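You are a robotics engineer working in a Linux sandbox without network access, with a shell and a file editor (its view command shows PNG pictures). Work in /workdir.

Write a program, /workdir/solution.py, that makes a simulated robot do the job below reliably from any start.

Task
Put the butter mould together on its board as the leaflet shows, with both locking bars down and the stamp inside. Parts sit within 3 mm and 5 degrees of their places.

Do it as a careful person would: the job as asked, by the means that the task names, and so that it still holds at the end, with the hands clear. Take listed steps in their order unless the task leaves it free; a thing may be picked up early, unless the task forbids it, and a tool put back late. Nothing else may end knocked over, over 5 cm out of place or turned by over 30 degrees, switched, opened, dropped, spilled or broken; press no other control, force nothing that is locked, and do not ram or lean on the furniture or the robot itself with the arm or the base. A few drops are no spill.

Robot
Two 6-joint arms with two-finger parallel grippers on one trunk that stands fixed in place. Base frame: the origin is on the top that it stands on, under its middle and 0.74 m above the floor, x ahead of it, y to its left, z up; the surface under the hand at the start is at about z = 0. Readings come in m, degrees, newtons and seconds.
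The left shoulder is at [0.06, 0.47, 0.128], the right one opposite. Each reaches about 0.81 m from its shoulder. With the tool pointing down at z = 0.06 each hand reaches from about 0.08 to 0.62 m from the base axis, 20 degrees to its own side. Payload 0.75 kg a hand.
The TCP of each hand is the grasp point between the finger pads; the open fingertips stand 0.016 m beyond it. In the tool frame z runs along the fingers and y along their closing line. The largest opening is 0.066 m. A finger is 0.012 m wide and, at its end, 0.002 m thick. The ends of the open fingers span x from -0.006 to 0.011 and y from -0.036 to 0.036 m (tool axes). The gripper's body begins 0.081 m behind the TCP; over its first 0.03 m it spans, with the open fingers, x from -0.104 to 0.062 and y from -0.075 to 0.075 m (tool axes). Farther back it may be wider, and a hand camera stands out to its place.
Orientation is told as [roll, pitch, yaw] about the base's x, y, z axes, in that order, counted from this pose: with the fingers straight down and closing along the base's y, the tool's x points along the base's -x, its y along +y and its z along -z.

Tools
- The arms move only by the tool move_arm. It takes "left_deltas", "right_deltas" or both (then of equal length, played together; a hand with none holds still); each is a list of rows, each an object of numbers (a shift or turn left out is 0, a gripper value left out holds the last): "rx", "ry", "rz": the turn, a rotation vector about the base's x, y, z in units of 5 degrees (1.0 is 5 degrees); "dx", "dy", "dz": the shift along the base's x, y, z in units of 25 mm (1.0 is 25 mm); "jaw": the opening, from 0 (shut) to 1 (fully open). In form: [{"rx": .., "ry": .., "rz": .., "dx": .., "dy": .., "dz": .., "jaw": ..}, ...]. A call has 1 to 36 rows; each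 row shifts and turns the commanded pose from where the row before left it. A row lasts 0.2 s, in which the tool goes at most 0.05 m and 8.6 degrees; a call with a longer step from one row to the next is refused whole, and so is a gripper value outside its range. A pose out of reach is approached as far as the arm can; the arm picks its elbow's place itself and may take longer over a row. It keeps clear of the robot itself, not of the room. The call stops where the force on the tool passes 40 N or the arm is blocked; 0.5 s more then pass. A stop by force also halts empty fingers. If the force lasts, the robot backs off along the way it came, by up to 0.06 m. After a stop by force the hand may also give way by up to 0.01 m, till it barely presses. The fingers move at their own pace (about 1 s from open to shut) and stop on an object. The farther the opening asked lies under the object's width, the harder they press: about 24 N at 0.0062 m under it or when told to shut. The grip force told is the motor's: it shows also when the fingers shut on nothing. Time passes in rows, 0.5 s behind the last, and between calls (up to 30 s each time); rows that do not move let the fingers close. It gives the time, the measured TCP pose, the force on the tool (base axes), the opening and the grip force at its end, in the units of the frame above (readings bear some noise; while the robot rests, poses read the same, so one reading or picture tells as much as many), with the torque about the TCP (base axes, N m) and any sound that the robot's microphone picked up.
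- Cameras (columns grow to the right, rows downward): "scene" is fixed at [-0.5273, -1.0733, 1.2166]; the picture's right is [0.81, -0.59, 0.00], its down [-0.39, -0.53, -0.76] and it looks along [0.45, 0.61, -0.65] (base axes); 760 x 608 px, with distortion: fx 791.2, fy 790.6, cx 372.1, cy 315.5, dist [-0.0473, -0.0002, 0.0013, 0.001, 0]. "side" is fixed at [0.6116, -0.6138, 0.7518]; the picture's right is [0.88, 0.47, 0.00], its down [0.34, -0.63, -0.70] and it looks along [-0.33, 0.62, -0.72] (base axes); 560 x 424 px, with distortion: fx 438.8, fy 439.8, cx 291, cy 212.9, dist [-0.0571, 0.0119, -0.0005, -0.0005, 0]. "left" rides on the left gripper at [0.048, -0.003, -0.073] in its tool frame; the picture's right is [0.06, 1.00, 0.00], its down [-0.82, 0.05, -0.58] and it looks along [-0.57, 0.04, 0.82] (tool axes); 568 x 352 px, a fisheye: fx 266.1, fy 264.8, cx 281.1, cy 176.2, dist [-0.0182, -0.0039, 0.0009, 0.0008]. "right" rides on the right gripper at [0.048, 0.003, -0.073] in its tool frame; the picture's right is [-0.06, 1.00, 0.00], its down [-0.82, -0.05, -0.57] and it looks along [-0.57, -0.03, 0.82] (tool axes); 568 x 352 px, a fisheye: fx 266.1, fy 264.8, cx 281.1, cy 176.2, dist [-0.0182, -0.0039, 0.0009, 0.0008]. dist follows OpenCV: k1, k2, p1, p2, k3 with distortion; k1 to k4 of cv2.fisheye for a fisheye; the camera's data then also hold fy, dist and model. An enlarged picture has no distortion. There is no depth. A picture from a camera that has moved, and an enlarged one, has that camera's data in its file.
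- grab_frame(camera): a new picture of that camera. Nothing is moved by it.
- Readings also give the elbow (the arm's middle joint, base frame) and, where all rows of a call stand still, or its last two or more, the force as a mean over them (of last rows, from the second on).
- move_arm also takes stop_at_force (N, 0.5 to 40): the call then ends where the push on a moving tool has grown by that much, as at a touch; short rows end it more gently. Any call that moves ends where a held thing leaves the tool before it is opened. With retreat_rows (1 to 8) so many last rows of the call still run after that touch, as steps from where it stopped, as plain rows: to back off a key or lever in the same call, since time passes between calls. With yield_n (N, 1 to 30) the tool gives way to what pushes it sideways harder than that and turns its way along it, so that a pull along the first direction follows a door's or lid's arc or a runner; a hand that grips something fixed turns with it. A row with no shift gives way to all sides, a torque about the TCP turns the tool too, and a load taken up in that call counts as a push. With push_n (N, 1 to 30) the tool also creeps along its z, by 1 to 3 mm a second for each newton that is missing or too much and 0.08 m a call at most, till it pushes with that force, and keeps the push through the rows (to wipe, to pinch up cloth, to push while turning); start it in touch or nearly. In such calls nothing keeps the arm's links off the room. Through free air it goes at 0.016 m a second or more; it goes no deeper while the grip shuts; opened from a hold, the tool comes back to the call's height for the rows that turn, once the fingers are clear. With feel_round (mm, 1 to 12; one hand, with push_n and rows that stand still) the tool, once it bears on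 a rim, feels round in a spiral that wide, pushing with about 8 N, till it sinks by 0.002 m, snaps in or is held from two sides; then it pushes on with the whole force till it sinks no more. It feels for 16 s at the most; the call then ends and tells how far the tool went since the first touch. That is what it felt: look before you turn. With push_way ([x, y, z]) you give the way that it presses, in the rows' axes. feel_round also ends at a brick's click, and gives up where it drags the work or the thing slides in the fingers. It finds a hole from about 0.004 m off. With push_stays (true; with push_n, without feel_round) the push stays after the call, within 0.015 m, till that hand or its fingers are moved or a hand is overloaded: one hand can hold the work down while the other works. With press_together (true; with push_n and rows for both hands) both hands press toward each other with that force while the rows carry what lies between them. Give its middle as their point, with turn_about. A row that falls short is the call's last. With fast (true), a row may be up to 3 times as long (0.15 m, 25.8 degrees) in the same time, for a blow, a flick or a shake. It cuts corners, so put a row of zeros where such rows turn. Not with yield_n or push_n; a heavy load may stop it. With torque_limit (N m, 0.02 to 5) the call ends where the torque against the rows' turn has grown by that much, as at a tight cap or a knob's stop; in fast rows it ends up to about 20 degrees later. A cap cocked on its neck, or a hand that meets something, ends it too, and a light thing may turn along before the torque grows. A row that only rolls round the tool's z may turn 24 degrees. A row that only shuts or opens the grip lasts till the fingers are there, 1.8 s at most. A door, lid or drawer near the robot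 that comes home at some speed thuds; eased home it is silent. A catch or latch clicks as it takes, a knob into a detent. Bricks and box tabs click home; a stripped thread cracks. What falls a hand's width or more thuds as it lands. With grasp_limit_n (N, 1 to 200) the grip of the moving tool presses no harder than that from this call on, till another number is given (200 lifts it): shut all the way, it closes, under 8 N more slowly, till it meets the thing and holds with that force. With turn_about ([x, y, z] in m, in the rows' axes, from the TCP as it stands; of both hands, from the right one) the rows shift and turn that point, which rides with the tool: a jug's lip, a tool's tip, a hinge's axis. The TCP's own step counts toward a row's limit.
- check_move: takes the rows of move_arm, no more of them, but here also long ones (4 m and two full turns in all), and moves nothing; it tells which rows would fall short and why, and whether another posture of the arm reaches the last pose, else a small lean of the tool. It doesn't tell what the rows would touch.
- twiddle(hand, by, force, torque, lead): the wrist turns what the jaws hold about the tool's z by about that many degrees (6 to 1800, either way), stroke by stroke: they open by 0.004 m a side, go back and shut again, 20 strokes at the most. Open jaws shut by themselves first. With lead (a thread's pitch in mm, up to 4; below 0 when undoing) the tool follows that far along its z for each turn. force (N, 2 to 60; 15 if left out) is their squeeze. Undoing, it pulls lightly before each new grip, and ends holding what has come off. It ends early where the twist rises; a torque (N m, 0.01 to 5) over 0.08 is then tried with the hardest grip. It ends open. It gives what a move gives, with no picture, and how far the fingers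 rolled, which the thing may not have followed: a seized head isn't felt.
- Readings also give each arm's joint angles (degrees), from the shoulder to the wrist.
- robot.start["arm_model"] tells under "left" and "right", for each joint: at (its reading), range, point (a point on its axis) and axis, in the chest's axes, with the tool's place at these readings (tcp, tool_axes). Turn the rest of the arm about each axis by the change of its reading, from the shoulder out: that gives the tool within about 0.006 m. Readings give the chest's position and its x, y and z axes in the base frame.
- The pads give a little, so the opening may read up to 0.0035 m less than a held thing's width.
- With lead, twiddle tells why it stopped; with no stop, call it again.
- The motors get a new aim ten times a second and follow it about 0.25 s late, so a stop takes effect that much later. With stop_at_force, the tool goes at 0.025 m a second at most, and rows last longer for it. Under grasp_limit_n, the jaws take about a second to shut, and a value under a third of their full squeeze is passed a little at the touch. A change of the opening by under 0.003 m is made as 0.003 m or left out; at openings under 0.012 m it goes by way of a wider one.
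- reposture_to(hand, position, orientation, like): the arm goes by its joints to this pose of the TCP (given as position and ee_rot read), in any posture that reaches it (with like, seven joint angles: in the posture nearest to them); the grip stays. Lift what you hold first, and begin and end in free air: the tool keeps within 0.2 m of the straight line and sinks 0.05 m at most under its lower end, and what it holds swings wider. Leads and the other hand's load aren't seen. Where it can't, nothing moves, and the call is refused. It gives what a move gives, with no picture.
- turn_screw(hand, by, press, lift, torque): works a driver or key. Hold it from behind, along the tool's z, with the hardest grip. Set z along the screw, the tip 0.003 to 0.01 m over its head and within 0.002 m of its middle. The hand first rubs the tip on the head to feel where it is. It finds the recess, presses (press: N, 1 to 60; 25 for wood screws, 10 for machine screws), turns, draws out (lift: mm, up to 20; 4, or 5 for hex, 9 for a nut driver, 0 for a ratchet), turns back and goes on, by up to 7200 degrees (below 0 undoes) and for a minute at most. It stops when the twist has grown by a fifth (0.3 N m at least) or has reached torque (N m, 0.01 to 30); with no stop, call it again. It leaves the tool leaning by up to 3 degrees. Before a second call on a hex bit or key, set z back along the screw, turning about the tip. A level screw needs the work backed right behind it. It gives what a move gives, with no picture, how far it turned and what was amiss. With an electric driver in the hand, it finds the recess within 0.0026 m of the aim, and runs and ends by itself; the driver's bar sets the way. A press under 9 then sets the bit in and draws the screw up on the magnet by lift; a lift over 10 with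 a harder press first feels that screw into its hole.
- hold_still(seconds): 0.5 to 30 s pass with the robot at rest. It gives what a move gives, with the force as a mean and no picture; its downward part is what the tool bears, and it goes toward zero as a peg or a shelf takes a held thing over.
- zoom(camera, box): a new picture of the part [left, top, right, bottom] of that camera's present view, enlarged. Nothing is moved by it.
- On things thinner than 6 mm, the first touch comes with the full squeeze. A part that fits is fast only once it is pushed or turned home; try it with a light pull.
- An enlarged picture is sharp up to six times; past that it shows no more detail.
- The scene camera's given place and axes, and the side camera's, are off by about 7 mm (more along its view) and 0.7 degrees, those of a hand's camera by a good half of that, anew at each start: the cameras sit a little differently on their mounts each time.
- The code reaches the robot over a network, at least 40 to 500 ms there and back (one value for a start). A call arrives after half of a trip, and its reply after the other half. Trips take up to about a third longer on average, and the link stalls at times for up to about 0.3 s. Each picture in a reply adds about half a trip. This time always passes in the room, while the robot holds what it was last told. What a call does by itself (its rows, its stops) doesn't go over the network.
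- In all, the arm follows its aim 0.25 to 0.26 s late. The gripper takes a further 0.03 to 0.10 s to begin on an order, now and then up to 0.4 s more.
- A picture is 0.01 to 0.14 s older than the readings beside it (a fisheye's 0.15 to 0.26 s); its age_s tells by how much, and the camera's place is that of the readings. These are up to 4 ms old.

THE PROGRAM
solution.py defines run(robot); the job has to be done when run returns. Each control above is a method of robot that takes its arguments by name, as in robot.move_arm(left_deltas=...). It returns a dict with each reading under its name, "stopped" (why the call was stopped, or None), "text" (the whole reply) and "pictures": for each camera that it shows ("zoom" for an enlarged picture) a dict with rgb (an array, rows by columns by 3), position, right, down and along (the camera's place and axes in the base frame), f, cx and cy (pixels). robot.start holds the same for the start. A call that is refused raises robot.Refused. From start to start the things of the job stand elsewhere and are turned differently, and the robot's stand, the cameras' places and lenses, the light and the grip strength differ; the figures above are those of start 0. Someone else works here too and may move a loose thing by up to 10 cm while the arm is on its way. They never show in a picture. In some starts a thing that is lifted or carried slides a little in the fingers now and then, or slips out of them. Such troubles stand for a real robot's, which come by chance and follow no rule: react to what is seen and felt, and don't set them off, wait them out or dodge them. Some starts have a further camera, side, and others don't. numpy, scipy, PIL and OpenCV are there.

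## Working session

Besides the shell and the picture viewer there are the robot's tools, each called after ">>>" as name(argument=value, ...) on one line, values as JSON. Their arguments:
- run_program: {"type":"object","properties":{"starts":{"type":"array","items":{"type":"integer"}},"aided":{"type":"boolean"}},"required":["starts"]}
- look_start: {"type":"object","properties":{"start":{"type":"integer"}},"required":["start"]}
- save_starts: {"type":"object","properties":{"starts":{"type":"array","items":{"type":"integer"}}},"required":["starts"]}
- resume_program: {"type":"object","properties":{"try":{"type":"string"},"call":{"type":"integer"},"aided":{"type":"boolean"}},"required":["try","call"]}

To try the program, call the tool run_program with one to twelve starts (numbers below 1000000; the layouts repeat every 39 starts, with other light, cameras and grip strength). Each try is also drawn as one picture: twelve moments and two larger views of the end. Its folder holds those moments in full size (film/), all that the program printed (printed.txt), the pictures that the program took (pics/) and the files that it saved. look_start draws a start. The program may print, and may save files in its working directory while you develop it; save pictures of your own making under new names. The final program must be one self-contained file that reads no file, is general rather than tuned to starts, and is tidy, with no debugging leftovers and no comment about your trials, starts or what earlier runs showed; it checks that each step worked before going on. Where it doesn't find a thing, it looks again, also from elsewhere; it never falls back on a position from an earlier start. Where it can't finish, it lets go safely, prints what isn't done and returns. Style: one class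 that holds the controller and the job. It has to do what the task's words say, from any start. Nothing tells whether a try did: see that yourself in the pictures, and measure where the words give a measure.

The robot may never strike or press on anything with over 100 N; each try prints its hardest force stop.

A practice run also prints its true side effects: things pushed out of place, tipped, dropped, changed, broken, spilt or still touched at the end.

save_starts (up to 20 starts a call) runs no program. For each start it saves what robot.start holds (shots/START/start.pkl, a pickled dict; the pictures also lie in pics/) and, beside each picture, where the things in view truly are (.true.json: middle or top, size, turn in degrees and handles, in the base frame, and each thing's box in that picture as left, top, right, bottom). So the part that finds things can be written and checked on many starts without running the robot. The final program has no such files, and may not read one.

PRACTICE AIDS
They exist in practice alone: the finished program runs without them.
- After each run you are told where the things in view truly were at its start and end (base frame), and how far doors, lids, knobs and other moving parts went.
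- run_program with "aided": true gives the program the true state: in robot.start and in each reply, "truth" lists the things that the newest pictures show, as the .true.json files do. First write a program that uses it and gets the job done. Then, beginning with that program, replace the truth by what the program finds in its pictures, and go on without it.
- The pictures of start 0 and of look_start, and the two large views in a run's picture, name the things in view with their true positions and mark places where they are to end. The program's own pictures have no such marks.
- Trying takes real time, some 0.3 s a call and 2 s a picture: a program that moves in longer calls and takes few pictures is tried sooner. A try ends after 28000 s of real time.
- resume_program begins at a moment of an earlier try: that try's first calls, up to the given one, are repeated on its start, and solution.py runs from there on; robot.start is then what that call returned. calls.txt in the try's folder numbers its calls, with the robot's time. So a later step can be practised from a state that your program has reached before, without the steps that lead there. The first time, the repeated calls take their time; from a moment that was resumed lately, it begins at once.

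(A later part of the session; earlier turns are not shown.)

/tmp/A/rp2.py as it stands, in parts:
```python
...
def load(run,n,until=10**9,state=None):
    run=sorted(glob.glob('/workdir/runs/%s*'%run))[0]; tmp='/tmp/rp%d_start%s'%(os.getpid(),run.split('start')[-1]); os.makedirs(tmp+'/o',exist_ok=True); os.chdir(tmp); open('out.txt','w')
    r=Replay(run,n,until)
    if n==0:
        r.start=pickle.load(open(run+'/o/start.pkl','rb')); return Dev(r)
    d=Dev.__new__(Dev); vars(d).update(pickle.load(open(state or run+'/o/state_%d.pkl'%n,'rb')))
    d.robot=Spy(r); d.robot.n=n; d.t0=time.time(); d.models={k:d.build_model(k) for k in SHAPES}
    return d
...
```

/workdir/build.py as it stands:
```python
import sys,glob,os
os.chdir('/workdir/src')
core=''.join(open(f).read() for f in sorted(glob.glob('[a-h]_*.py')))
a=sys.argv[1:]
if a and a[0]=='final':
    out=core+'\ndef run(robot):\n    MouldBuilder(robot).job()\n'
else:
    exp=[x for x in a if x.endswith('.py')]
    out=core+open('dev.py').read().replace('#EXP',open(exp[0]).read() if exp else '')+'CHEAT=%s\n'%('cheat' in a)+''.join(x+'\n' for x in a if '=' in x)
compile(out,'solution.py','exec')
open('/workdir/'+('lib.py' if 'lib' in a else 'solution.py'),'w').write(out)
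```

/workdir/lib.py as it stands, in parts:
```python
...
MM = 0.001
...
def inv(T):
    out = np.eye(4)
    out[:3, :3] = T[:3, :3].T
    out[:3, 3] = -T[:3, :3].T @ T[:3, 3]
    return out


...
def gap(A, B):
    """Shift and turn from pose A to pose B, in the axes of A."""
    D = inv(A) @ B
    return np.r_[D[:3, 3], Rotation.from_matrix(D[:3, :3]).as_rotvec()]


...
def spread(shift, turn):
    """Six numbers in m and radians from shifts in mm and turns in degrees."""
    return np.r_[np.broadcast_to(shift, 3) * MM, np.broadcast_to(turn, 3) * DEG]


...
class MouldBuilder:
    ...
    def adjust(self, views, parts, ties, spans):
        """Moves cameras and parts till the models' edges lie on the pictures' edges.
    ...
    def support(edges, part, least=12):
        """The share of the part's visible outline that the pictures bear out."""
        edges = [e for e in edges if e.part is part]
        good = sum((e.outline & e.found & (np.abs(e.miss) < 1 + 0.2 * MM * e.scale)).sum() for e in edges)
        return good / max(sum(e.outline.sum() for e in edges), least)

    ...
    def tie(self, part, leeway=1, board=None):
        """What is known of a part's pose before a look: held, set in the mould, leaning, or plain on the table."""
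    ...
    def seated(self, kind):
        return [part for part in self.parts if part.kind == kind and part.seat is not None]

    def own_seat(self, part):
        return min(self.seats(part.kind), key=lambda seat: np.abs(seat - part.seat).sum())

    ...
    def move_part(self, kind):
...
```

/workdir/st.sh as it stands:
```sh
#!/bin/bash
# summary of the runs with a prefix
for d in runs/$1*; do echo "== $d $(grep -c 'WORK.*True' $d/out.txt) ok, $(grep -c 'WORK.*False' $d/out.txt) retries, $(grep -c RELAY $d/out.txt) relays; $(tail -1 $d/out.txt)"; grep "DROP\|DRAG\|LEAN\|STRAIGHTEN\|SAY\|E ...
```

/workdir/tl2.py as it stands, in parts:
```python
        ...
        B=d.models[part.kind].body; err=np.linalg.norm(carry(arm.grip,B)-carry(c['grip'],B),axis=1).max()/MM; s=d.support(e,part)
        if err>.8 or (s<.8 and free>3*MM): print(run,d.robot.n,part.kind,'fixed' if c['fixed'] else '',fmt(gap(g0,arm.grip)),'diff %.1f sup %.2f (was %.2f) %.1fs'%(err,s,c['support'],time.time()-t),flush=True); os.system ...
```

>>> run_program(starts=[336,337,338,339,340,341,342,343,344,345,346,347])

```text
start 336: the program ran to its end; ended at 441 s after 370 calls; force stops 0; side effects: none; picture: runs/038_start336/film.png
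truly, at the start (base frame, m): mould board middle [0.199, 0.022, 0.011], turned 94.0 degrees; grooved mould side middle [0.251, 0.362, 0.03], turned -89.0 degrees; mould end middle [0.21, -0.157, 0.026], turned -123.0 degrees; notched locking bar middle [0.338, -0.029, 0.014], turned -166.0 degrees; grooved mould side middle [0.444, 0.402, 0.03], turned 175.0 degrees; mould end middle [0.318, -0.198, 0.026], turned -101.0 degrees; notched locking bar middle [0.142, -0.218, 0.014], turned -1.0 degrees; butter stamp middle [0.487, 0.256, 0.042], turned 45.0 degrees; mould leaflet middle [0.54, -0.059, 0.133], turned -78.0 degrees
truly, at the end (base frame, m): mould board middle [0.199, 0.024, 0.011], turned 94.0 degrees; grooved mould side middle [0.161, 0.021, 0.044], turned -86.0 degrees; mould end middle [0.195, 0.08, 0.048], turned -86.0 degrees; notched locking bar middle [0.192, 0.107, 0.07], turned -86.0 degrees; grooved mould side middle [0.237, 0.027, 0.044], turned 94.0 degrees; mould end middle [0.203, -0.032, 0.048], turned -86.0 degrees; notched locking bar middle [0.205, -0.059, 0.07], turned -86.0 degrees; butter stamp middle [0.198, 0.026, 0.064], turned -86.0 degrees
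The mould is put together.

start 337: the program ran to its end; ended at 550 s after 388 calls; force stops 0; side effects: none; picture: runs/038_start337/film.png
truly, at the start (base frame, m): mould board middle [0.195, -0.009, 0.011], turned -178.0 degrees; grooved mould side middle [0.21, 0.323, 0.03], turned 87.0 degrees; mould end middle [0.284, -0.143, 0.026], turned -120.0 degrees; notched locking bar middle [0.387, -0.129, 0.014], turned 169.0 degrees; grooved mould side middle [0.376, 0.286, 0.03], turned 41.0 degrees; mould end middle [0.085, -0.167, 0.026], turned -122.0 degrees; notched locking bar middle [0.405, -0.264, 0.014], turned -136.0 degrees; butter stamp middle [0.122, 0.29, 0.042], turned -148.0 degrees; mould leaflet middle [0.599, 0.02, 0.133], turned -91.0 degrees
truly, at the end (base frame, m): mould board middle [0.191, -0.008, 0.011], turned -178.0 degrees; grooved mould side middle [0.189, 0.03, 0.044], turned -178.0 degrees; mould end middle [0.246, -0.006, 0.048], turned 2.0 degrees; notched locking bar middle [0.273, -0.005, 0.07], turned -178.0 degrees; grooved mould side middle [0.192, -0.047, 0.044], turned 2.0 degrees; mould end middle [0.134, -0.011, 0.048], turned -178.0 degrees; notched locking bar middle [0.107, -0.012, 0.07], turned 2.0 degrees; butter stamp middle [0.19, -0.008, 0.064], turned -178.0 degrees
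The mould is put together.

start 338: the program ran to its end; ended at 415 s after 373 calls; force stops 0; side effects: none; picture: runs/038_start338/film.png
truly, at the start (base frame, m): mould board middle [0.186, -0.031, 0.011], turned -95.0 degrees; grooved mould side middle [0.175, 0.268, 0.03], turned 126.0 degrees; mould end middle [0.187, -0.224, 0.026], turned -89.0 degrees; notched locking bar middle [0.366, -0.065, 0.014], turned 76.0 degrees; grooved mould side middle [0.46, 0.3, 0.03], turned -89.0 degrees; mould end middle [0.247, -0.286, 0.026], turned -108.0 degrees; notched locking bar middle [0.357, -0.224, 0.014], turned 131.0 degrees; butter stamp middle [0.356, 0.064, 0.042], turned -158.0 degrees; mould leaflet middle [0.64, 0.009, 0.133], turned -89.0 degrees
truly, at the end (base frame, m): mould board middle [0.186, -0.031, 0.011], turned -95.0 degrees; grooved mould side middle [0.224, -0.034, 0.044], turned 85.0 degrees; mould end middle [0.181, -0.087, 0.048], turned -95.0 degrees; notched locking bar middle [0.193, 0.051, 0.07], turned 85.0 degrees; grooved mould side middle [0.148, -0.028, 0.044], turned -95.0 degrees; mould end middle [0.19, 0.025, 0.048], turned -95.0 degrees; notched locking bar middle [0.179, -0.114, 0.07], turned 85.0 degrees; butter stamp middle [0.185, -0.032, 0.064], turned -95.0 degrees
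The mould is put together.

start 339: the program ran to its end; ended at 532 s after 379 calls; force stops 0; side effects: none; picture: runs/038_start339/film.png
truly, at the start (base frame, m): mould board middle [0.219, -0.001, 0.011], turned 9.0 degrees; grooved mould side middle [0.253, 0.372, 0.03], turned 78.0 degrees; mould end middle [0.339, -0.123, 0.026], turned -86.0 degrees; notched locking bar middle [0.441, 0.044, 0.014], turned 113.0 degrees; grooved mould side middle [0.177, 0.192, 0.03], turned 11.0 degrees; mould end middle [0.255, -0.138, 0.026], turned -109.0 degrees; notched locking bar middle [0.388, -0.352, 0.014], turned 10.0 degrees; butter stamp middle [0.512, 0.34, 0.042], turned 13.0 degrees; mould leaflet middle [0.633, -0.018, 0.133], turned -86.0 degrees
truly, at the end (base frame, m): mould board middle [0.217, 0.0, 0.011], turned 8.0 degrees; grooved mould side middle [0.211, 0.038, 0.044], turned -171.0 degrees; mould end middle [0.161, -0.008, 0.048], turned 8.0 degrees; notched locking bar middle [0.298, 0.012, 0.07], turned 8.0 degrees; grooved mould side middle [0.222, -0.038, 0.044], turned 8.0 degrees; mould end middle [0.272, 0.008, 0.048], turned 8.0 degrees; notched locking bar middle [0.135, -0.012, 0.07], turned 8.0 degrees; butter stamp middle [0.215, 0.001, 0.064], turned 8.0 degrees
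The mould is put together.

start 340: the program ran to its end; ended at 603 s after 451 calls; force stops 0; side effects: none; picture: runs/038_start340/film.png
truly, at the start (base frame, m): mould board middle [0.23, 0.105, 0.011], turned -162.0 degrees; grooved mould side middle [0.26, 0.435, 0.03], turned 89.0 degrees; mould end middle [0.349, -0.047, 0.026], turned -63.0 degrees; notched locking bar middle [0.366, -0.2, 0.014], turned 148.0 degrees; grooved mould side middle [0.33, 0.42, 0.03], turned -97.0 degrees; mould end middle [0.246, -0.236, 0.026], turned -69.0 degrees; notched locking bar middle [0.418, -0.325, 0.014], turned -65.0 degrees; butter stamp middle [0.411, 0.311, 0.042], turned -91.0 degrees; mould leaflet middle [0.622, 0.108, 0.133], turned -87.0 degrees
truly, at the end (base frame, m): mould board middle [0.227, 0.107, 0.011], turned -162.0 degrees; grooved mould side middle [0.215, 0.143, 0.044], turned -162.0 degrees; mould end middle [0.173, 0.09, 0.048], turned 18.0 degrees; notched locking bar middle [0.305, 0.132, 0.07], turned -162.0 degrees; grooved mould side middle [0.238, 0.071, 0.044], turned 18.0 degrees; mould end middle [0.279, 0.124, 0.048], turned -162.0 degrees; notched locking bar middle [0.147, 0.082, 0.07], turned 18.0 degrees; butter stamp middle [0.226, 0.107, 0.064], turned -162.0 degrees
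The mould is put together.

start 341: the program ran to its end; ended at 489 s after 389 calls; force stops 0; side effects: none; picture: runs/038_start341/film.png
truly, at the start (base frame, m): mould board middle [0.239, -0.007, 0.011], turned -173.0 degrees; grooved mould side middle [0.209, 0.269, 0.03], turned -49.0 degrees; mould end middle [0.228, -0.322, 0.026], turned -86.0 degrees; notched locking bar middle [0.363, -0.269, 0.014], turned 180.0 degrees; grooved mould side middle [0.374, 0.22, 0.03], turned -100.0 degrees; mould end middle [0.314, -0.397, 0.026], turned -80.0 degrees; notched locking bar middle [0.361, -0.162, 0.014], turned -94.0 degrees; butter stamp middle [0.498, 0.107, 0.042], turned 146.0 degrees; mould leaflet middle [0.588, -0.196, 0.133], turned -88.0 degrees
truly, at the end (base frame, m): mould board middle [0.238, -0.006, 0.011], turned -173.0 degrees; grooved mould side middle [0.234, 0.031, 0.044], turned -173.0 degrees; mould end middle [0.294, 0.0, 0.048], turned 7.0 degrees; notched locking bar middle [0.155, -0.016, 0.07], turned -173.0 degrees; grooved mould side middle [0.243, -0.044, 0.044], turned 7.0 degrees; mould end middle [0.182, -0.013, 0.048], turned 7.0 degrees; notched locking bar middle [0.32, 0.004, 0.07], turned 7.0 degrees; butter stamp middle [0.238, -0.007, 0.064], turned -173.0 degrees; mould leaflet middle [0.588, -0.196, 0.133], turned -88.0 degrees
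The mould is put together.

start 342: the program ran to its end; ended at 502 s after 375 calls; force stops 0; side effects: none; picture: runs/038_start342/film.png
truly, at the start (base frame, m): mould board middle [0.189, -0.065, 0.011], turned -102.0 degrees; grooved mould side middle [0.381, -0.053, 0.03], turned -52.0 degrees; mould end middle [0.335, -0.179, 0.026], turned -81.0 degrees; notched locking bar middle [0.41, -0.277, 0.014], turned -122.0 degrees; grooved mould side middle [0.389, 0.27, 0.03], turned 87.0 degrees; mould end middle [0.114, -0.271, 0.026], turned -126.0 degrees; notched locking bar middle [0.24, -0.27, 0.014], turned 90.0 degrees; butter stamp middle [0.167, 0.151, 0.042], turned 43.0 degrees; mould leaflet middle [0.632, -0.025, 0.133], turned -94.0 degrees
truly, at the end (base frame, m): mould board middle [0.188, -0.068, 0.011], turned -102.0 degrees; grooved mould side middle [0.15, -0.06, 0.044], turned -103.0 degrees; mould end middle [0.176, -0.123, 0.048], turned -103.0 degrees; notched locking bar middle [0.206, 0.013, 0.07], turned -103.0 degrees; grooved mould side middle [0.225, -0.076, 0.044], turned 77.0 degrees; mould end middle [0.2, -0.013, 0.048], turned 77.0 degrees; notched locking bar middle [0.17, -0.149, 0.07], turned 77.0 degrees; butter stamp middle [0.188, -0.07, 0.064], turned 77.0 degrees
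The mould is put together.

start 343: the program ran to its end; ended at 539 s after 473 calls; force stops 0; side effects: none; picture: runs/038_start343/film.png
truly, at the start (base frame, m): mould board middle [0.31, 0.121, 0.011], turned -164.0 degrees; grooved mould side middle [0.07, 0.154, 0.03], turned 110.0 degrees; mould end middle [0.106, -0.057, 0.026], turned -92.0 degrees; notched locking bar middle [0.241, -0.255, 0.014], turned 99.0 degrees; grooved mould side middle [0.227, 0.366, 0.03], turned 104.0 degrees; mould end middle [0.194, -0.162, 0.026], turned -63.0 degrees; notched locking bar middle [0.291, -0.074, 0.014], turned -30.0 degrees; butter stamp middle [0.336, 0.415, 0.042], turned -98.0 degrees; mould leaflet middle [0.586, 0.094, 0.133], turned -89.0 degrees
truly, at the end (base frame, m): mould board middle [0.309, 0.122, 0.011], turned -165.0 degrees; grooved mould side middle [0.299, 0.159, 0.044], turned -165.0 degrees; mould end middle [0.362, 0.137, 0.048], turned -165.0 degrees; notched locking bar middle [0.389, 0.144, 0.07], turned 15.0 degrees; grooved mould side middle [0.319, 0.086, 0.044], turned 15.0 degrees; mould end middle [0.254, 0.107, 0.048], turned -165.0 degrees; notched locking bar middle [0.229, 0.1, 0.07], turned 15.0 degrees; butter stamp middle [0.309, 0.123, 0.064], turned -165.0 degrees
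Looking again: the bar is not where it was.
The mould is put together.

start 344: the program ran to its end; ended at 653 s after 386 calls; force stops 0; side effects: none; picture: runs/038_start344/film.png
truly, at the start (base frame, m): mould board middle [0.245, -0.05, 0.011], turned -14.0 degrees; grooved mould side middle [0.213, 0.368, 0.03], turned -143.0 degrees; mould end middle [0.289, -0.188, 0.026], turned -70.0 degrees; notched locking bar middle [0.58, -0.216, 0.014], turned -137.0 degrees; grooved mould side middle [0.191, 0.183, 0.03], turned 31.0 degrees; mould end middle [0.219, -0.231, 0.026], turned -95.0 degrees; notched locking bar middle [0.474, -0.088, 0.014], turned -171.0 degrees; butter stamp middle [0.415, 0.138, 0.042], turned 27.0 degrees; mould leaflet middle [0.634, 0.083, 0.133], turned -86.0 degrees
truly, at the end (base frame, m): mould board middle [0.245, -0.051, 0.011], turned -14.0 degrees; grooved mould side middle [0.236, -0.087, 0.044], turned -14.0 degrees; mould end middle [0.19, -0.036, 0.048], turned -14.0 degrees; notched locking bar middle [0.326, -0.071, 0.07], turned -14.0 degrees; grooved mould side middle [0.254, -0.014, 0.044], turned 166.0 degrees; mould end middle [0.299, -0.064, 0.048], turned -14.0 degrees; notched locking bar middle [0.165, -0.031, 0.07], turned 166.0 degrees; butter stamp middle [0.245, -0.051, 0.064], turned -14.0 degrees
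The mould is put together.

start 345: the program ran to its end; ended at 602 s after 508 calls; force stops 0; side effects: none; picture: runs/038_start345/film.png
truly, at the start (base frame, m): mould board middle [0.269, 0.043, 0.011], turned -10.0 degrees; grooved mould side middle [0.47, 0.207, 0.03], turned -96.0 degrees; mould end middle [0.173, -0.172, 0.026], turned -112.0 degrees; notched locking bar middle [0.38, -0.175, 0.014], turned -73.0 degrees; grooved mould side middle [0.15, 0.255, 0.03], turned -55.0 degrees; mould end middle [0.313, -0.259, 0.026], turned -131.0 degrees; notched locking bar middle [0.337, -0.344, 0.014], turned 88.0 degrees; butter stamp middle [0.326, 0.186, 0.042], turned -170.0 degrees; mould leaflet middle [0.63, 0.02, 0.133], turned -90.0 degrees
truly, at the end (base frame, m): mould board middle [0.269, 0.042, 0.011], turned -10.0 degrees; grooved mould side middle [0.275, 0.08, 0.044], turned 170.0 degrees; mould end middle [0.324, 0.033, 0.048], turned 170.0 degrees; notched locking bar middle [0.187, 0.057, 0.07], turned -10.0 degrees; grooved mould side middle [0.262, 0.005, 0.044], turned -10.0 degrees; mould end middle [0.213, 0.052, 0.048], turned -10.0 degrees; notched locking bar middle [0.35, 0.028, 0.07], turned -10.0 degrees; butter stamp middle [0.268, 0.043, 0.064], turned 170.0 degrees
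Looking again: the bar slipped out of the fingers.
Looking again: the bar slipped out of the fingers.
The mould is put together.

start 346: the program ran to its end; ended at 463 s after 392 calls; force stops 0; side effects: none; picture: runs/038_start346/film.png
truly, at the start (base frame, m): mould board middle [0.295, 0.055, 0.011], turned 14.0 degrees; grooved mould side middle [0.041, -0.108, 0.03], turned 23.0 degrees; mould end middle [0.305, 0.227, 0.026], turned 80.0 degrees; notched locking bar middle [-0.028, 0.141, 0.014], turned -20.0 degrees; grooved mould side middle [0.314, -0.221, 0.03], turned 14.0 degrees; mould end middle [0.287, 0.31, 0.026], turned 79.0 degrees; notched locking bar middle [0.053, 0.179, 0.014], turned 6.0 degrees; butter stamp middle [0.143, -0.3, 0.042], turned -108.0 degrees
truly, at the end (base frame, m): mould board middle [0.297, 0.056, 0.011], turned 14.0 degrees; grooved mould side middle [0.288, 0.093, 0.044], turned -166.0 degrees; mould end middle [0.351, 0.069, 0.048], turned 14.0 degrees; notched locking bar middle [0.378, 0.077, 0.07], turned 14.0 degrees; grooved mould side middle [0.307, 0.019, 0.044], turned 14.0 degrees; mould end middle [0.243, 0.042, 0.048], turned 14.0 degrees; notched locking bar middle [0.217, 0.036, 0.07], turned 14.0 degrees; butter stamp middle [0.297, 0.056, 0.064], turned 15.0 degrees
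The mould is put together.

start 347: the program ran to its end; ended at 482 s after 401 calls; force stops 0; side effects: none; picture: runs/038_start347/film.png
truly, at the start (base frame, m): mould board middle [0.224, -0.02, 0.011], turned -132.0 degrees; grooved mould side middle [0.324, 0.423, 0.03], turned -51.0 degrees; mould end middle [0.177, -0.2, 0.026], turned -105.0 degrees; notched locking bar middle [0.299, -0.376, 0.014], turned -16.0 degrees; grooved mould side middle [0.217, 0.193, 0.03], turned -174.0 degrees; mould end middle [0.294, -0.278, 0.026], turned -92.0 degrees; notched locking bar middle [0.452, -0.082, 0.014], turned -120.0 degrees; butter stamp middle [0.438, 0.185, 0.042], turned 53.0 degrees; mould leaflet middle [0.643, 0.034, 0.133], turned -92.0 degrees
truly, at the end (base frame, m): mould board middle [0.224, -0.02, 0.011], turned -132.0 degrees; grooved mould side middle [0.196, 0.005, 0.044], turned -132.0 degrees; mould end middle [0.186, -0.062, 0.048], turned 48.0 degrees; notched locking bar middle [0.169, -0.083, 0.07], turned 49.0 degrees; grooved mould side middle [0.253, -0.045, 0.044], turned 49.0 degrees; mould end middle [0.261, 0.022, 0.048], turned 48.0 degrees; notched locking bar middle [0.279, 0.042, 0.07], turned 49.0 degrees; butter stamp middle [0.224, -0.019, 0.064], turned 49.0 degrees
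Looking again: the stamp is not where it was.
The mould is put together.
```

```bash
cd /workdir; ./st.sh 038 | cut -c1-160; ls runs/038_start336 runs/038_start336/film | head -50; for r in runs/03[468]_start*; do echo -n "$r "; grep -E "RELEASE|INSEAT" $r/out.txt | tail -1 | cut -c10-70; done
```

```text
== runs/038_start336 7 ok, 0 retries, 0 relays;  370  709 END sim 441.100 robot wall 631.716
== runs/038_start337 7 ok, 0 retries, 0 relays;  388  827 END sim 549.800 robot wall 724.495
== runs/038_start338 7 ok, 0 retries, 0 relays;  373  692 END sim 415.400 robot wall 600.325
== runs/038_start339 7 ok, 0 retries, 0 relays;  379  785 END sim 531.500 robot wall 700.583
== runs/038_start340 7 ok, 0 retries, 2 relays;  451  879 END sim 602.900 robot wall 792.359
== runs/038_start341 7 ok, 0 retries, 0 relays;  389  752 END sim 488.800 robot wall 659.373
== runs/038_start342 7 ok, 0 retries, 0 relays;  375  759 END sim 502.300 robot wall 673.300
== runs/038_start343 7 ok, 0 retries, 2 relays;  473  817 END sim 539.500 robot wall 723.142
 261  485 SAY Looking again: the bar is not where it was.
== runs/038_start344 7 ok, 0 retries, 0 relays;  386  905 END sim 653.200 robot wall 825.699
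== runs/038_start345 7 ok, 0 retries, 2 relays;  508  924 END sim 602.400 robot wall 808.600
 279  534 SAY Looking again: the bar slipped out of the fingers.
 380  730 SAY Looking again: the bar slipped out of the fingers.
== runs/038_start346 7 ok, 0 retries, 0 relays;  392  760 END sim 463.100 robot wall 660.069
== runs/038_start347 7 ok, 0 retries, 0 relays;  401  767 END sim 481.900 robot wall 676.021
 331  635 SAY Looking again: the stamp is not where it was.
runs/038_start336:
calls.txt
film
film.png
o
out.txt
pics
printed.txt
sends.txt
solution.py

runs/038_start336/film:
00_0s.png
01_30s.png
02_57s.png
03_75s.png
04_102s.png
05_129s.png
06_164s.png
07_208s.png
08_258s.png
09_304s.png
10_377s.png
11_441s.png
runs/034_start312  RELEASE [  0.48   0.23   0.01 |  0.22  -0.48  -0.24] [0.3 2.
runs/034_start313  RELEASE [ -0.84   0.93  -0.08 |  0.11   0.33  -0.30] [-0.3  
runs/034_start314  RELEASE [ -0.26   0.04   0.12 |  0.08   0.29  -0.54] [-0.1  
runs/034_start315  RELEASE [ -1.38  -1.12   1.90 |  1.75   0.12   0.26] [-1.1  
runs/034_start316  RELEASE [ -1.00   1.31  -0.30 |  0.23   0.02   0.26] [ 1.4 -
runs/034_start317  RELEASE [ -0.94   0.12  -0.22 |  0.43   0.00  -0.21] [-0.9  
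runs/034_start318  RELEASE [  0.13  -1.28  -0.19 | -0.26   0.03  -0.42] [ 1.5  
runs/034_start319  RELEASE [ -0.76   0.07  -0.14 |  0.48  -0.06   0.60] [-0.4  
runs/034_start320  RELEASE [  1.22   0.10  -0.29 |  0.43   0.08   0.54] [-0.3 -
runs/034_start321  RELEASE [  2.29   1.01   0.31 |  0.71  -1.05   0.37] [0.4 1.
runs/034_start322  RELEASE [  0.36   0.81   1.10 |  0.72  -0.37   0.35] [-0.9  
runs/034_start323  RELEASE [ -0.65  -0.99   0.02 | -0.04   0.04   0.12] [-1.3  
runs/036_start324  RELEASE [ -0.46  -1.05   0.09 | -0.28   0.09   0.30] [-1.1  
runs/036_start325  RELEASE [  0.42  -0.63   0.46 | -0.09  -0.10   0.03] [ 0.2  
runs/036_start326  RELEASE [ -1.52  -1.02   1.59 |  2.55   0.74   0.46] [0.8 0.
runs/036_start327  RELEASE [  0.87  -1.17  -0.23 | -0.23  -0.69  -0.14] [-0.2  
runs/036_start328  RELEASE [  0.24  -3.36  -0.52 |  0.72  -0.11   0.26] [ 0.9 -
runs/036_start329  RELEASE [  0.07   0.42  -0.22 | -0.13   0.14  -0.05] [ 0.5  
runs/036_start330  RELEASE [  0.85   0.27  -0.47 |  0.29  -0.39  -0.07] [-1.1  
runs/036_start331  RELEASE [ -1.29  -0.70  -0.22 |  0.22   0.39  -0.71] [-0.8  
runs/036_start332  RELEASE [ -0.47  -0.17  -0.05 | -0.40   0.03   0.05] [ 0.6  
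runs/036_start333  RELEASE [  1.11   1.34  -0.16 |  0.28  -0.57  -0.02] [ 0.   
runs/036_start334  RELEASE [  1.25  -0.18   1.60 |  0.86   0.16  -0.53] [-0.1  
runs/036_start335  RELEASE [  1.15   0.09   2.20 |  2.36  -0.42  -0.55] [ 0.3 -
runs/038_start336  RELEASE [ -0.21  -0.49  -0.27 |  0.18  -0.29  -0.36] [ 0.4  
runs/038_start337  RELEASE [ -0.29  -1.69  -0.39 | -0.01   0.44  -0.09] [-2.1  
runs/038_start338  RELEASE [ -1.61   1.83   1.61 |  0.58   0.62  -0.03] [-1.3  
runs/038_start339  RELEASE [ -0.74  -0.72   0.18 | -0.33  -0.01  -0.16] [-1.3 -
runs/038_start340  RELEASE [ -1.33  -0.11   2.02 | -0.49   1.30  -0.39] [-2.2  
runs/038_start341  RELEASE [ -0.28   0.75   0.29 |  0.57  -0.29  -0.14] [-1.  -
runs/038_start342  RELEASE [ -1.66  -0.37   0.71 | -0.06   0.20  -0.19] [0.3 2.
runs/038_start343  RELEASE [  0.05   0.14   0.02 | -0.24   0.10   0.28] [ 0.  -
runs/038_start344  RELEASE [  0.70  -0.56  -0.36 |  0.15   0.06   0.82] [-0.5  
runs/038_start345  RELEASE [  0.15   0.35  -0.28 |  0.56   0.11   0.79] [-0.4  
runs/038_start346  RELEASE [ -0.18  -2.28  -0.09 | -1.10   0.14  -0.30] [-0.9 -
runs/038_start347  RELEASE [  0.59   0.16  -0.16 |  0.38   0.05   0.34] [-0.4  
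```

```bash
cd /workdir; python3 build.py lib "SETBACKS=14"; cat > sp.py <<'EOF'
import sys
from rp2 import *
for run in sys.argv[1:]:
    name=os.path.basename(run)
    lines=[l for l in open('/workdir/runs/'+name+'/out.txt') if ' PLAN stamp' in l]
    n=int(lines[-1].split()[0])
    try:
        d=load(name,n); keep=[]
        old=d.look
        def look(*a,**k):
            e=old(*a,**k); keep[:]=[a[0],e]; return e
        d.look=look
        d.move_part('stamp')
    except BaseException as e:
        print(name,'fail',repr(e)[:80]); continue
    arm,edges=keep; views=list({id(e.view):e.view for e in edges}.values())
    st=d.seated('stamp')[0]; seat=d.own_seat(st)
    ties=[(arm.eye,None,arm.eye.T,spread(1,.3))]+[d.tie(p) for p in d.parts if p is not st]+[(st,d.board,seat,spread((5,5,.05),(.05,.05,2)))]
    e=d.adjust(views,d.parts,ties,(7,5,4,3,2,2,2,2))
    g=gap(d.board.T@seat,st.T)
    B=inv(d.board.T)@st.T
    print(name,'in board %.2f %.2f'%tuple(B[:2,3]/MM),'norm %.2f'%(np.hypot(*g[:2])/MM),'base %.1f %.1f'%tuple((st.T-d.board.T)[:2,3]/MM),'sup %.2f'%d.support(e,st),
      ' '.join('%s %.1f %.1f'%(p.kind[:2],*((inv(d.board.T)@p.T-d.own_seat(p))[:2,3]/MM)) for p in d.parts if p.kind in('side','end')),flush=True)
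EOF
export OMP_NUM_THREADS=1; (python3 sp.py runs/038_start* > /tmp/sp1.txt 2>&1 & python3 sp.py runs/036_start* runs/034_start31[2-7] > /tmp/sp2.txt 2>&1; wait); cat /tmp/sp1.txt /tmp/sp2.txt
```

```text
038_start336 in board -1.96 -0.88 norm 2.15 base -1.0 1.9 sup 0.88 en -0.3 -0.1 en 0.2 -0.1 si -0.4 -0.5 si -0.4 0.1
038_start337 in board -0.17 0.14 norm 0.22 base -0.2 0.1 sup 0.85 en -0.0 -0.1 en -0.0 0.1 si 0.0 -0.3 si 0.2 0.1
038_start338 in board -1.08 1.11 norm 1.55 base -1.2 -1.0 sup 0.92 en -0.3 0.7 si -0.3 0.2 en 0.1 -0.5 si 0.1 -0.2
038_start339 in board -1.34 0.89 norm 1.61 base -1.5 0.7 sup 0.96 en -0.1 0.2 en -0.1 0.2 si -0.2 -0.4 si -0.2 0.2
038_start340 in board -0.07 -0.12 norm 0.14 base -0.0 -0.1 sup 0.85 en -0.0 -0.1 en 0.1 -0.1 si 0.2 -0.1 si -0.0 -0.1
038_start341 in board 0.66 0.06 norm 0.66 base 0.6 0.1 sup 0.96 en 0.3 -0.2 si 0.0 -0.7 si -0.0 0.6 en -0.3 -0.1
038_start342 in board -1.43 -0.84 norm 1.66 base 0.5 -1.6 sup 0.92 en -0.4 0.2 si -0.0 -0.5 en 0.2 0.2 si 0.0 0.2
038_start343 in board 0.49 0.50 norm 0.70 base 0.3 0.6 sup 0.91 en -0.0 -0.2 en -0.1 -0.2 si -0.0 -0.2 si 0.1 0.1
038_start344 in board 0.94 -0.20 norm 0.96 base 0.9 -0.4 sup 0.90 si 0.5 -0.3 si 0.4 0.0 en 0.1 0.3 en 0.2 0.1
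038_start345 in board -0.27 0.58 norm 0.64 base -0.2 0.6 sup 0.93 en 0.4 0.2 en -0.2 -0.1 si 0.1 -0.4 si -0.2 -0.0
038_start346 in board 0.03 0.38 norm 0.38 base -0.1 0.4 sup 0.96 en -0.1 0.7 en 0.3 -0.5 si 0.3 0.3 si 0.2 -0.1
038_start347 in board 1.15 0.76 norm 1.38 base 0.2 1.4 sup 0.94 en -0.1 0.3 si 0.3 -0.2 en 0.1 0.4 si 0.0 0.2
036_start324 in board -0.76 1.00 norm 1.26 base -0.2 1.2 sup 0.86 en -0.1 0.3 en 0.1 0.4 si -0.1 -0.0 si -0.2 0.3
036_start325 in board -1.05 0.76 norm 1.29 base -0.9 0.9 sup 0.90 en 0.1 0.3 en -0.1 0.3 si 0.2 -0.3 si 0.1 0.1
036_start326 in board -0.61 0.56 norm 0.83 base -0.6 0.5 sup 0.96 en 0.0 0.3 en -0.2 0.1 si -0.2 -0.1 si 0.1 0.2
036_start327 in board -0.94 0.72 norm 1.18 base -1.0 0.6 sup 0.92 en -0.0 -0.5 en 0.1 -0.5 si 0.2 -0.3 si 0.1 -0.3
036_start328 in board 1.44 0.97 norm 1.74 base -0.9 1.5 sup 0.95 en 0.2 0.6 en -0.0 -0.7 si 0.3 0.1 si 0.2 -0.2
036_start329 in board -0.75 0.58 norm 0.94 base -0.6 0.7 sup 0.94 si 0.2 0.1 si 0.3 -0.3 en -0.0 0.4 en 0.4 0.3
036_start330 in board -1.82 0.54 norm 1.90 base -0.4 1.8 sup 0.83 en -0.3 -0.2 si -0.2 0.4 en 0.2 0.7 si -0.5 0.4
036_start331 in board -1.29 -0.21 norm 1.31 base -1.3 -0.2 sup 0.92 si 0.1 -0.4 en -0.1 0.4 en 0.1 0.4 si 0.3 0.0
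036_start332 in board -1.09 -1.09 norm 1.54 base -1.1 1.1 sup 0.87 si -0.2 0.1 en 0.4 -1.3 en -0.3 -0.5 si -0.0 -0.5
036_start333 in board -1.65 -1.59 norm 2.29 base -1.7 1.5 sup 0.95 en 0.1 -0.0 si -1.1 -0.6 en -0.0 -0.8 si -1.1 -0.1
036_start334 in board 0.62 0.65 norm 0.90 base -0.4 0.8 sup 0.89 en -0.3 0.0 en 0.4 -0.1 si -0.2 -0.4 si 0.1 -0.2
036_start335 in board -0.41 -1.17 norm 1.24 base -0.8 -1.0 sup 0.87 en -0.1 -0.5 en -0.2 -0.4 si -0.1 -0.2 si 0.2 0.3
034_start312 in board -0.69 -0.22 norm 0.72 base -0.3 0.6 sup 0.94 en 0.4 -0.1 en 0.4 0.6 si -0.1 0.0 si 0.3 0.1
034_start313 in board -0.99 1.37 norm 1.69 base -0.4 1.6 sup 0.97 en -0.0 0.4 en 0.2 0.3 si -0.1 -0.2 si -0.0 0.3
034_start314 in board -0.31 0.05 norm 0.31 base -0.3 0.1 sup 0.98 en -0.1 0.2 en -0.1 0.1 si -0.3 0.0 si -0.3 -0.1
034_start315 fail LookupError('the stamp is not where it was')
034_start316 fail Stop('diverged at 381: zoom vs move_arm')
034_start317 in board 0.04 0.97 norm 0.97 base -0.8 0.5 sup 0.97 en 0.4 0.6 si 0.3 0.1 en -0.2 -0.9 si 0.3 -0.3
```

```bash
cd /workdir; awk '$1>=245 && $1<=300' runs/038_start343/out.txt | grep -v step | cut -c1-190; echo; awk '$1>=322 && $1<=365' runs/038_start347/out.txt | grep -v step | cut -c1-190
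```

```text
 246  465 WORK end True calls 25
 249  469   look l 2 d [ -0.05   0.14   0.15 |  0.10  -0.06  -0.03] grip [  0.05   0.04  -0.10 | -0.17  -0.13  -0.31] ba1.00 bo0.99 si1.00 en*0.96 en1.00 si0.54
 249  469 RELEASE [  1.09   0.14   0.06 |  0.20  -0.17   0.06] [-0.7  2.7  9.2] board [306.4 122.7]
 254  476   look l 2 d [  0.12   0.39  -0.10 | -0.10  -0.04   0.06]  en0.55 en0.96 ba0.99 bo0.97 si0.82 si0.99
 254  477 PLAN bar left lean 16>16 up [ 0. -0.  1.] [ 0.  0. 25.] from [ 0.289 -0.074] to [0.226 0.101 0.056] 
 258  482   look l 2 d [ -2.15  -0.15  -0.30 | -0.14   0.09   0.29]  ba0.99 ba1.00 bo1.00 si0.33
 261  485   look l 1 d [  0.23   0.20   0.06 |  0.03  -0.01   0.02]  ba1.00 ba0.00
 261  485 FORGET bar [ 0.289 -0.074  0.   ]
 261  485 SAY Looking again: the bar is not where it was.
 275  508 SCAN llssssrrxxxx lost [] ba(239,-255,9) bo(306,122,15) st(334,415,82) ba(200,-87,60)
 275  509 PLAN bar left lean 8>8 up [-0. -0.  1.] [ 0.  0. 25.] from [ 0.2   -0.087] to [0.226 0.1   0.056] 
 279  515   look l 2 d [  0.65   0.10   0.88 | -0.17   0.06  -0.16]  ba1.00 bo1.00 ba1.00
 281  517   look l 1 d [ -0.06  -0.21  -0.11 | -0.01  -0.06  -0.04]  ba1.00 ba1.00
 288  525   look l 2 d [  0.00   0.00   0.00 |  0.00   0.00   0.00] grip [  0.44   0.43  -0.59 |  0.31   0.44  -0.22] ba0.17 ba*1.00
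 292  532   look l 2 d [  1.20  -1.86  -0.16 |  0.16  -0.04  -0.19] grip [  0.02  -0.01   0.06 | -0.01  -0.04  -0.05] en0.65 en0.98 bo1.00 si0.86 si0.97 ba*0.96
 297  539   look l 4 d [  0.02  -0.06   0.24 |  0.03   0.14  -0.05] grip [  0.03  -0.02   0.18 | -0.02  -0.16   0.05] en0.99 en0.98 bo1.00 si0.91 si0.96 ba*0.98

 325  625   look r 2 d [  0.20  -0.17   0.01 | -0.11  -0.03   0.01]  bo1.00 en0.97 si0.97 en1.00 ba0.98 si0.96 st0.00 ba0.98
 325  625 PLAN stamp left lean 8>8 up [ 0. -0.  1.] [ 0.  0. 73.] from [0.439 0.19 ] to [ 0.225 -0.017  0.022] 
 331  634   look l 2 d [ -1.92  -0.25  -0.05 |  0.12  -0.34  -0.18]  bo1.00 en0.50 st0.00 ba0.90
 331  634 FORGET stamp [ 0.439  0.19  -0.   ]
 331  635 SAY Looking again: the stamp is not where it was.
 344  663 SCAN llssssrrxxxx lost [] bo(226,-17,48) st(369,205,50)
 344  664 PLAN stamp left lean 8>8 up [ 0. -0.  1.] [ 0.  0. 73.] from [0.369 0.205] to [ 0.226 -0.017  0.022] 
 348  671   look l 2 d [ -0.26  -1.21   0.03 |  0.14   0.23   0.02]  bo1.00 en0.92 ba0.95 st0.96
 350  673   look l 1 d [  0.13   0.01  -0.11 | -0.07   0.04   0.03]  bo1.00 ba0.08 st0.98
 355  681   look l 2 d [  0.01   0.04   0.03 | -0.06  -0.03  -0.02] grip [ -1.13   2.03   0.55 |  0.23   0.60  -0.19] bo1.00 st*0.95 en1.00 ba0.98
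 359  689   look l 2 d [ -0.01  -0.29   1.22 | -0.14   0.34   0.04] grip [ -0.43   0.08   0.04 |  0.07   0.37  -0.24] bo1.00 en1.00 si1.00 en0.84 ba0.99 si0.98 ba0.96 st*0.94
```

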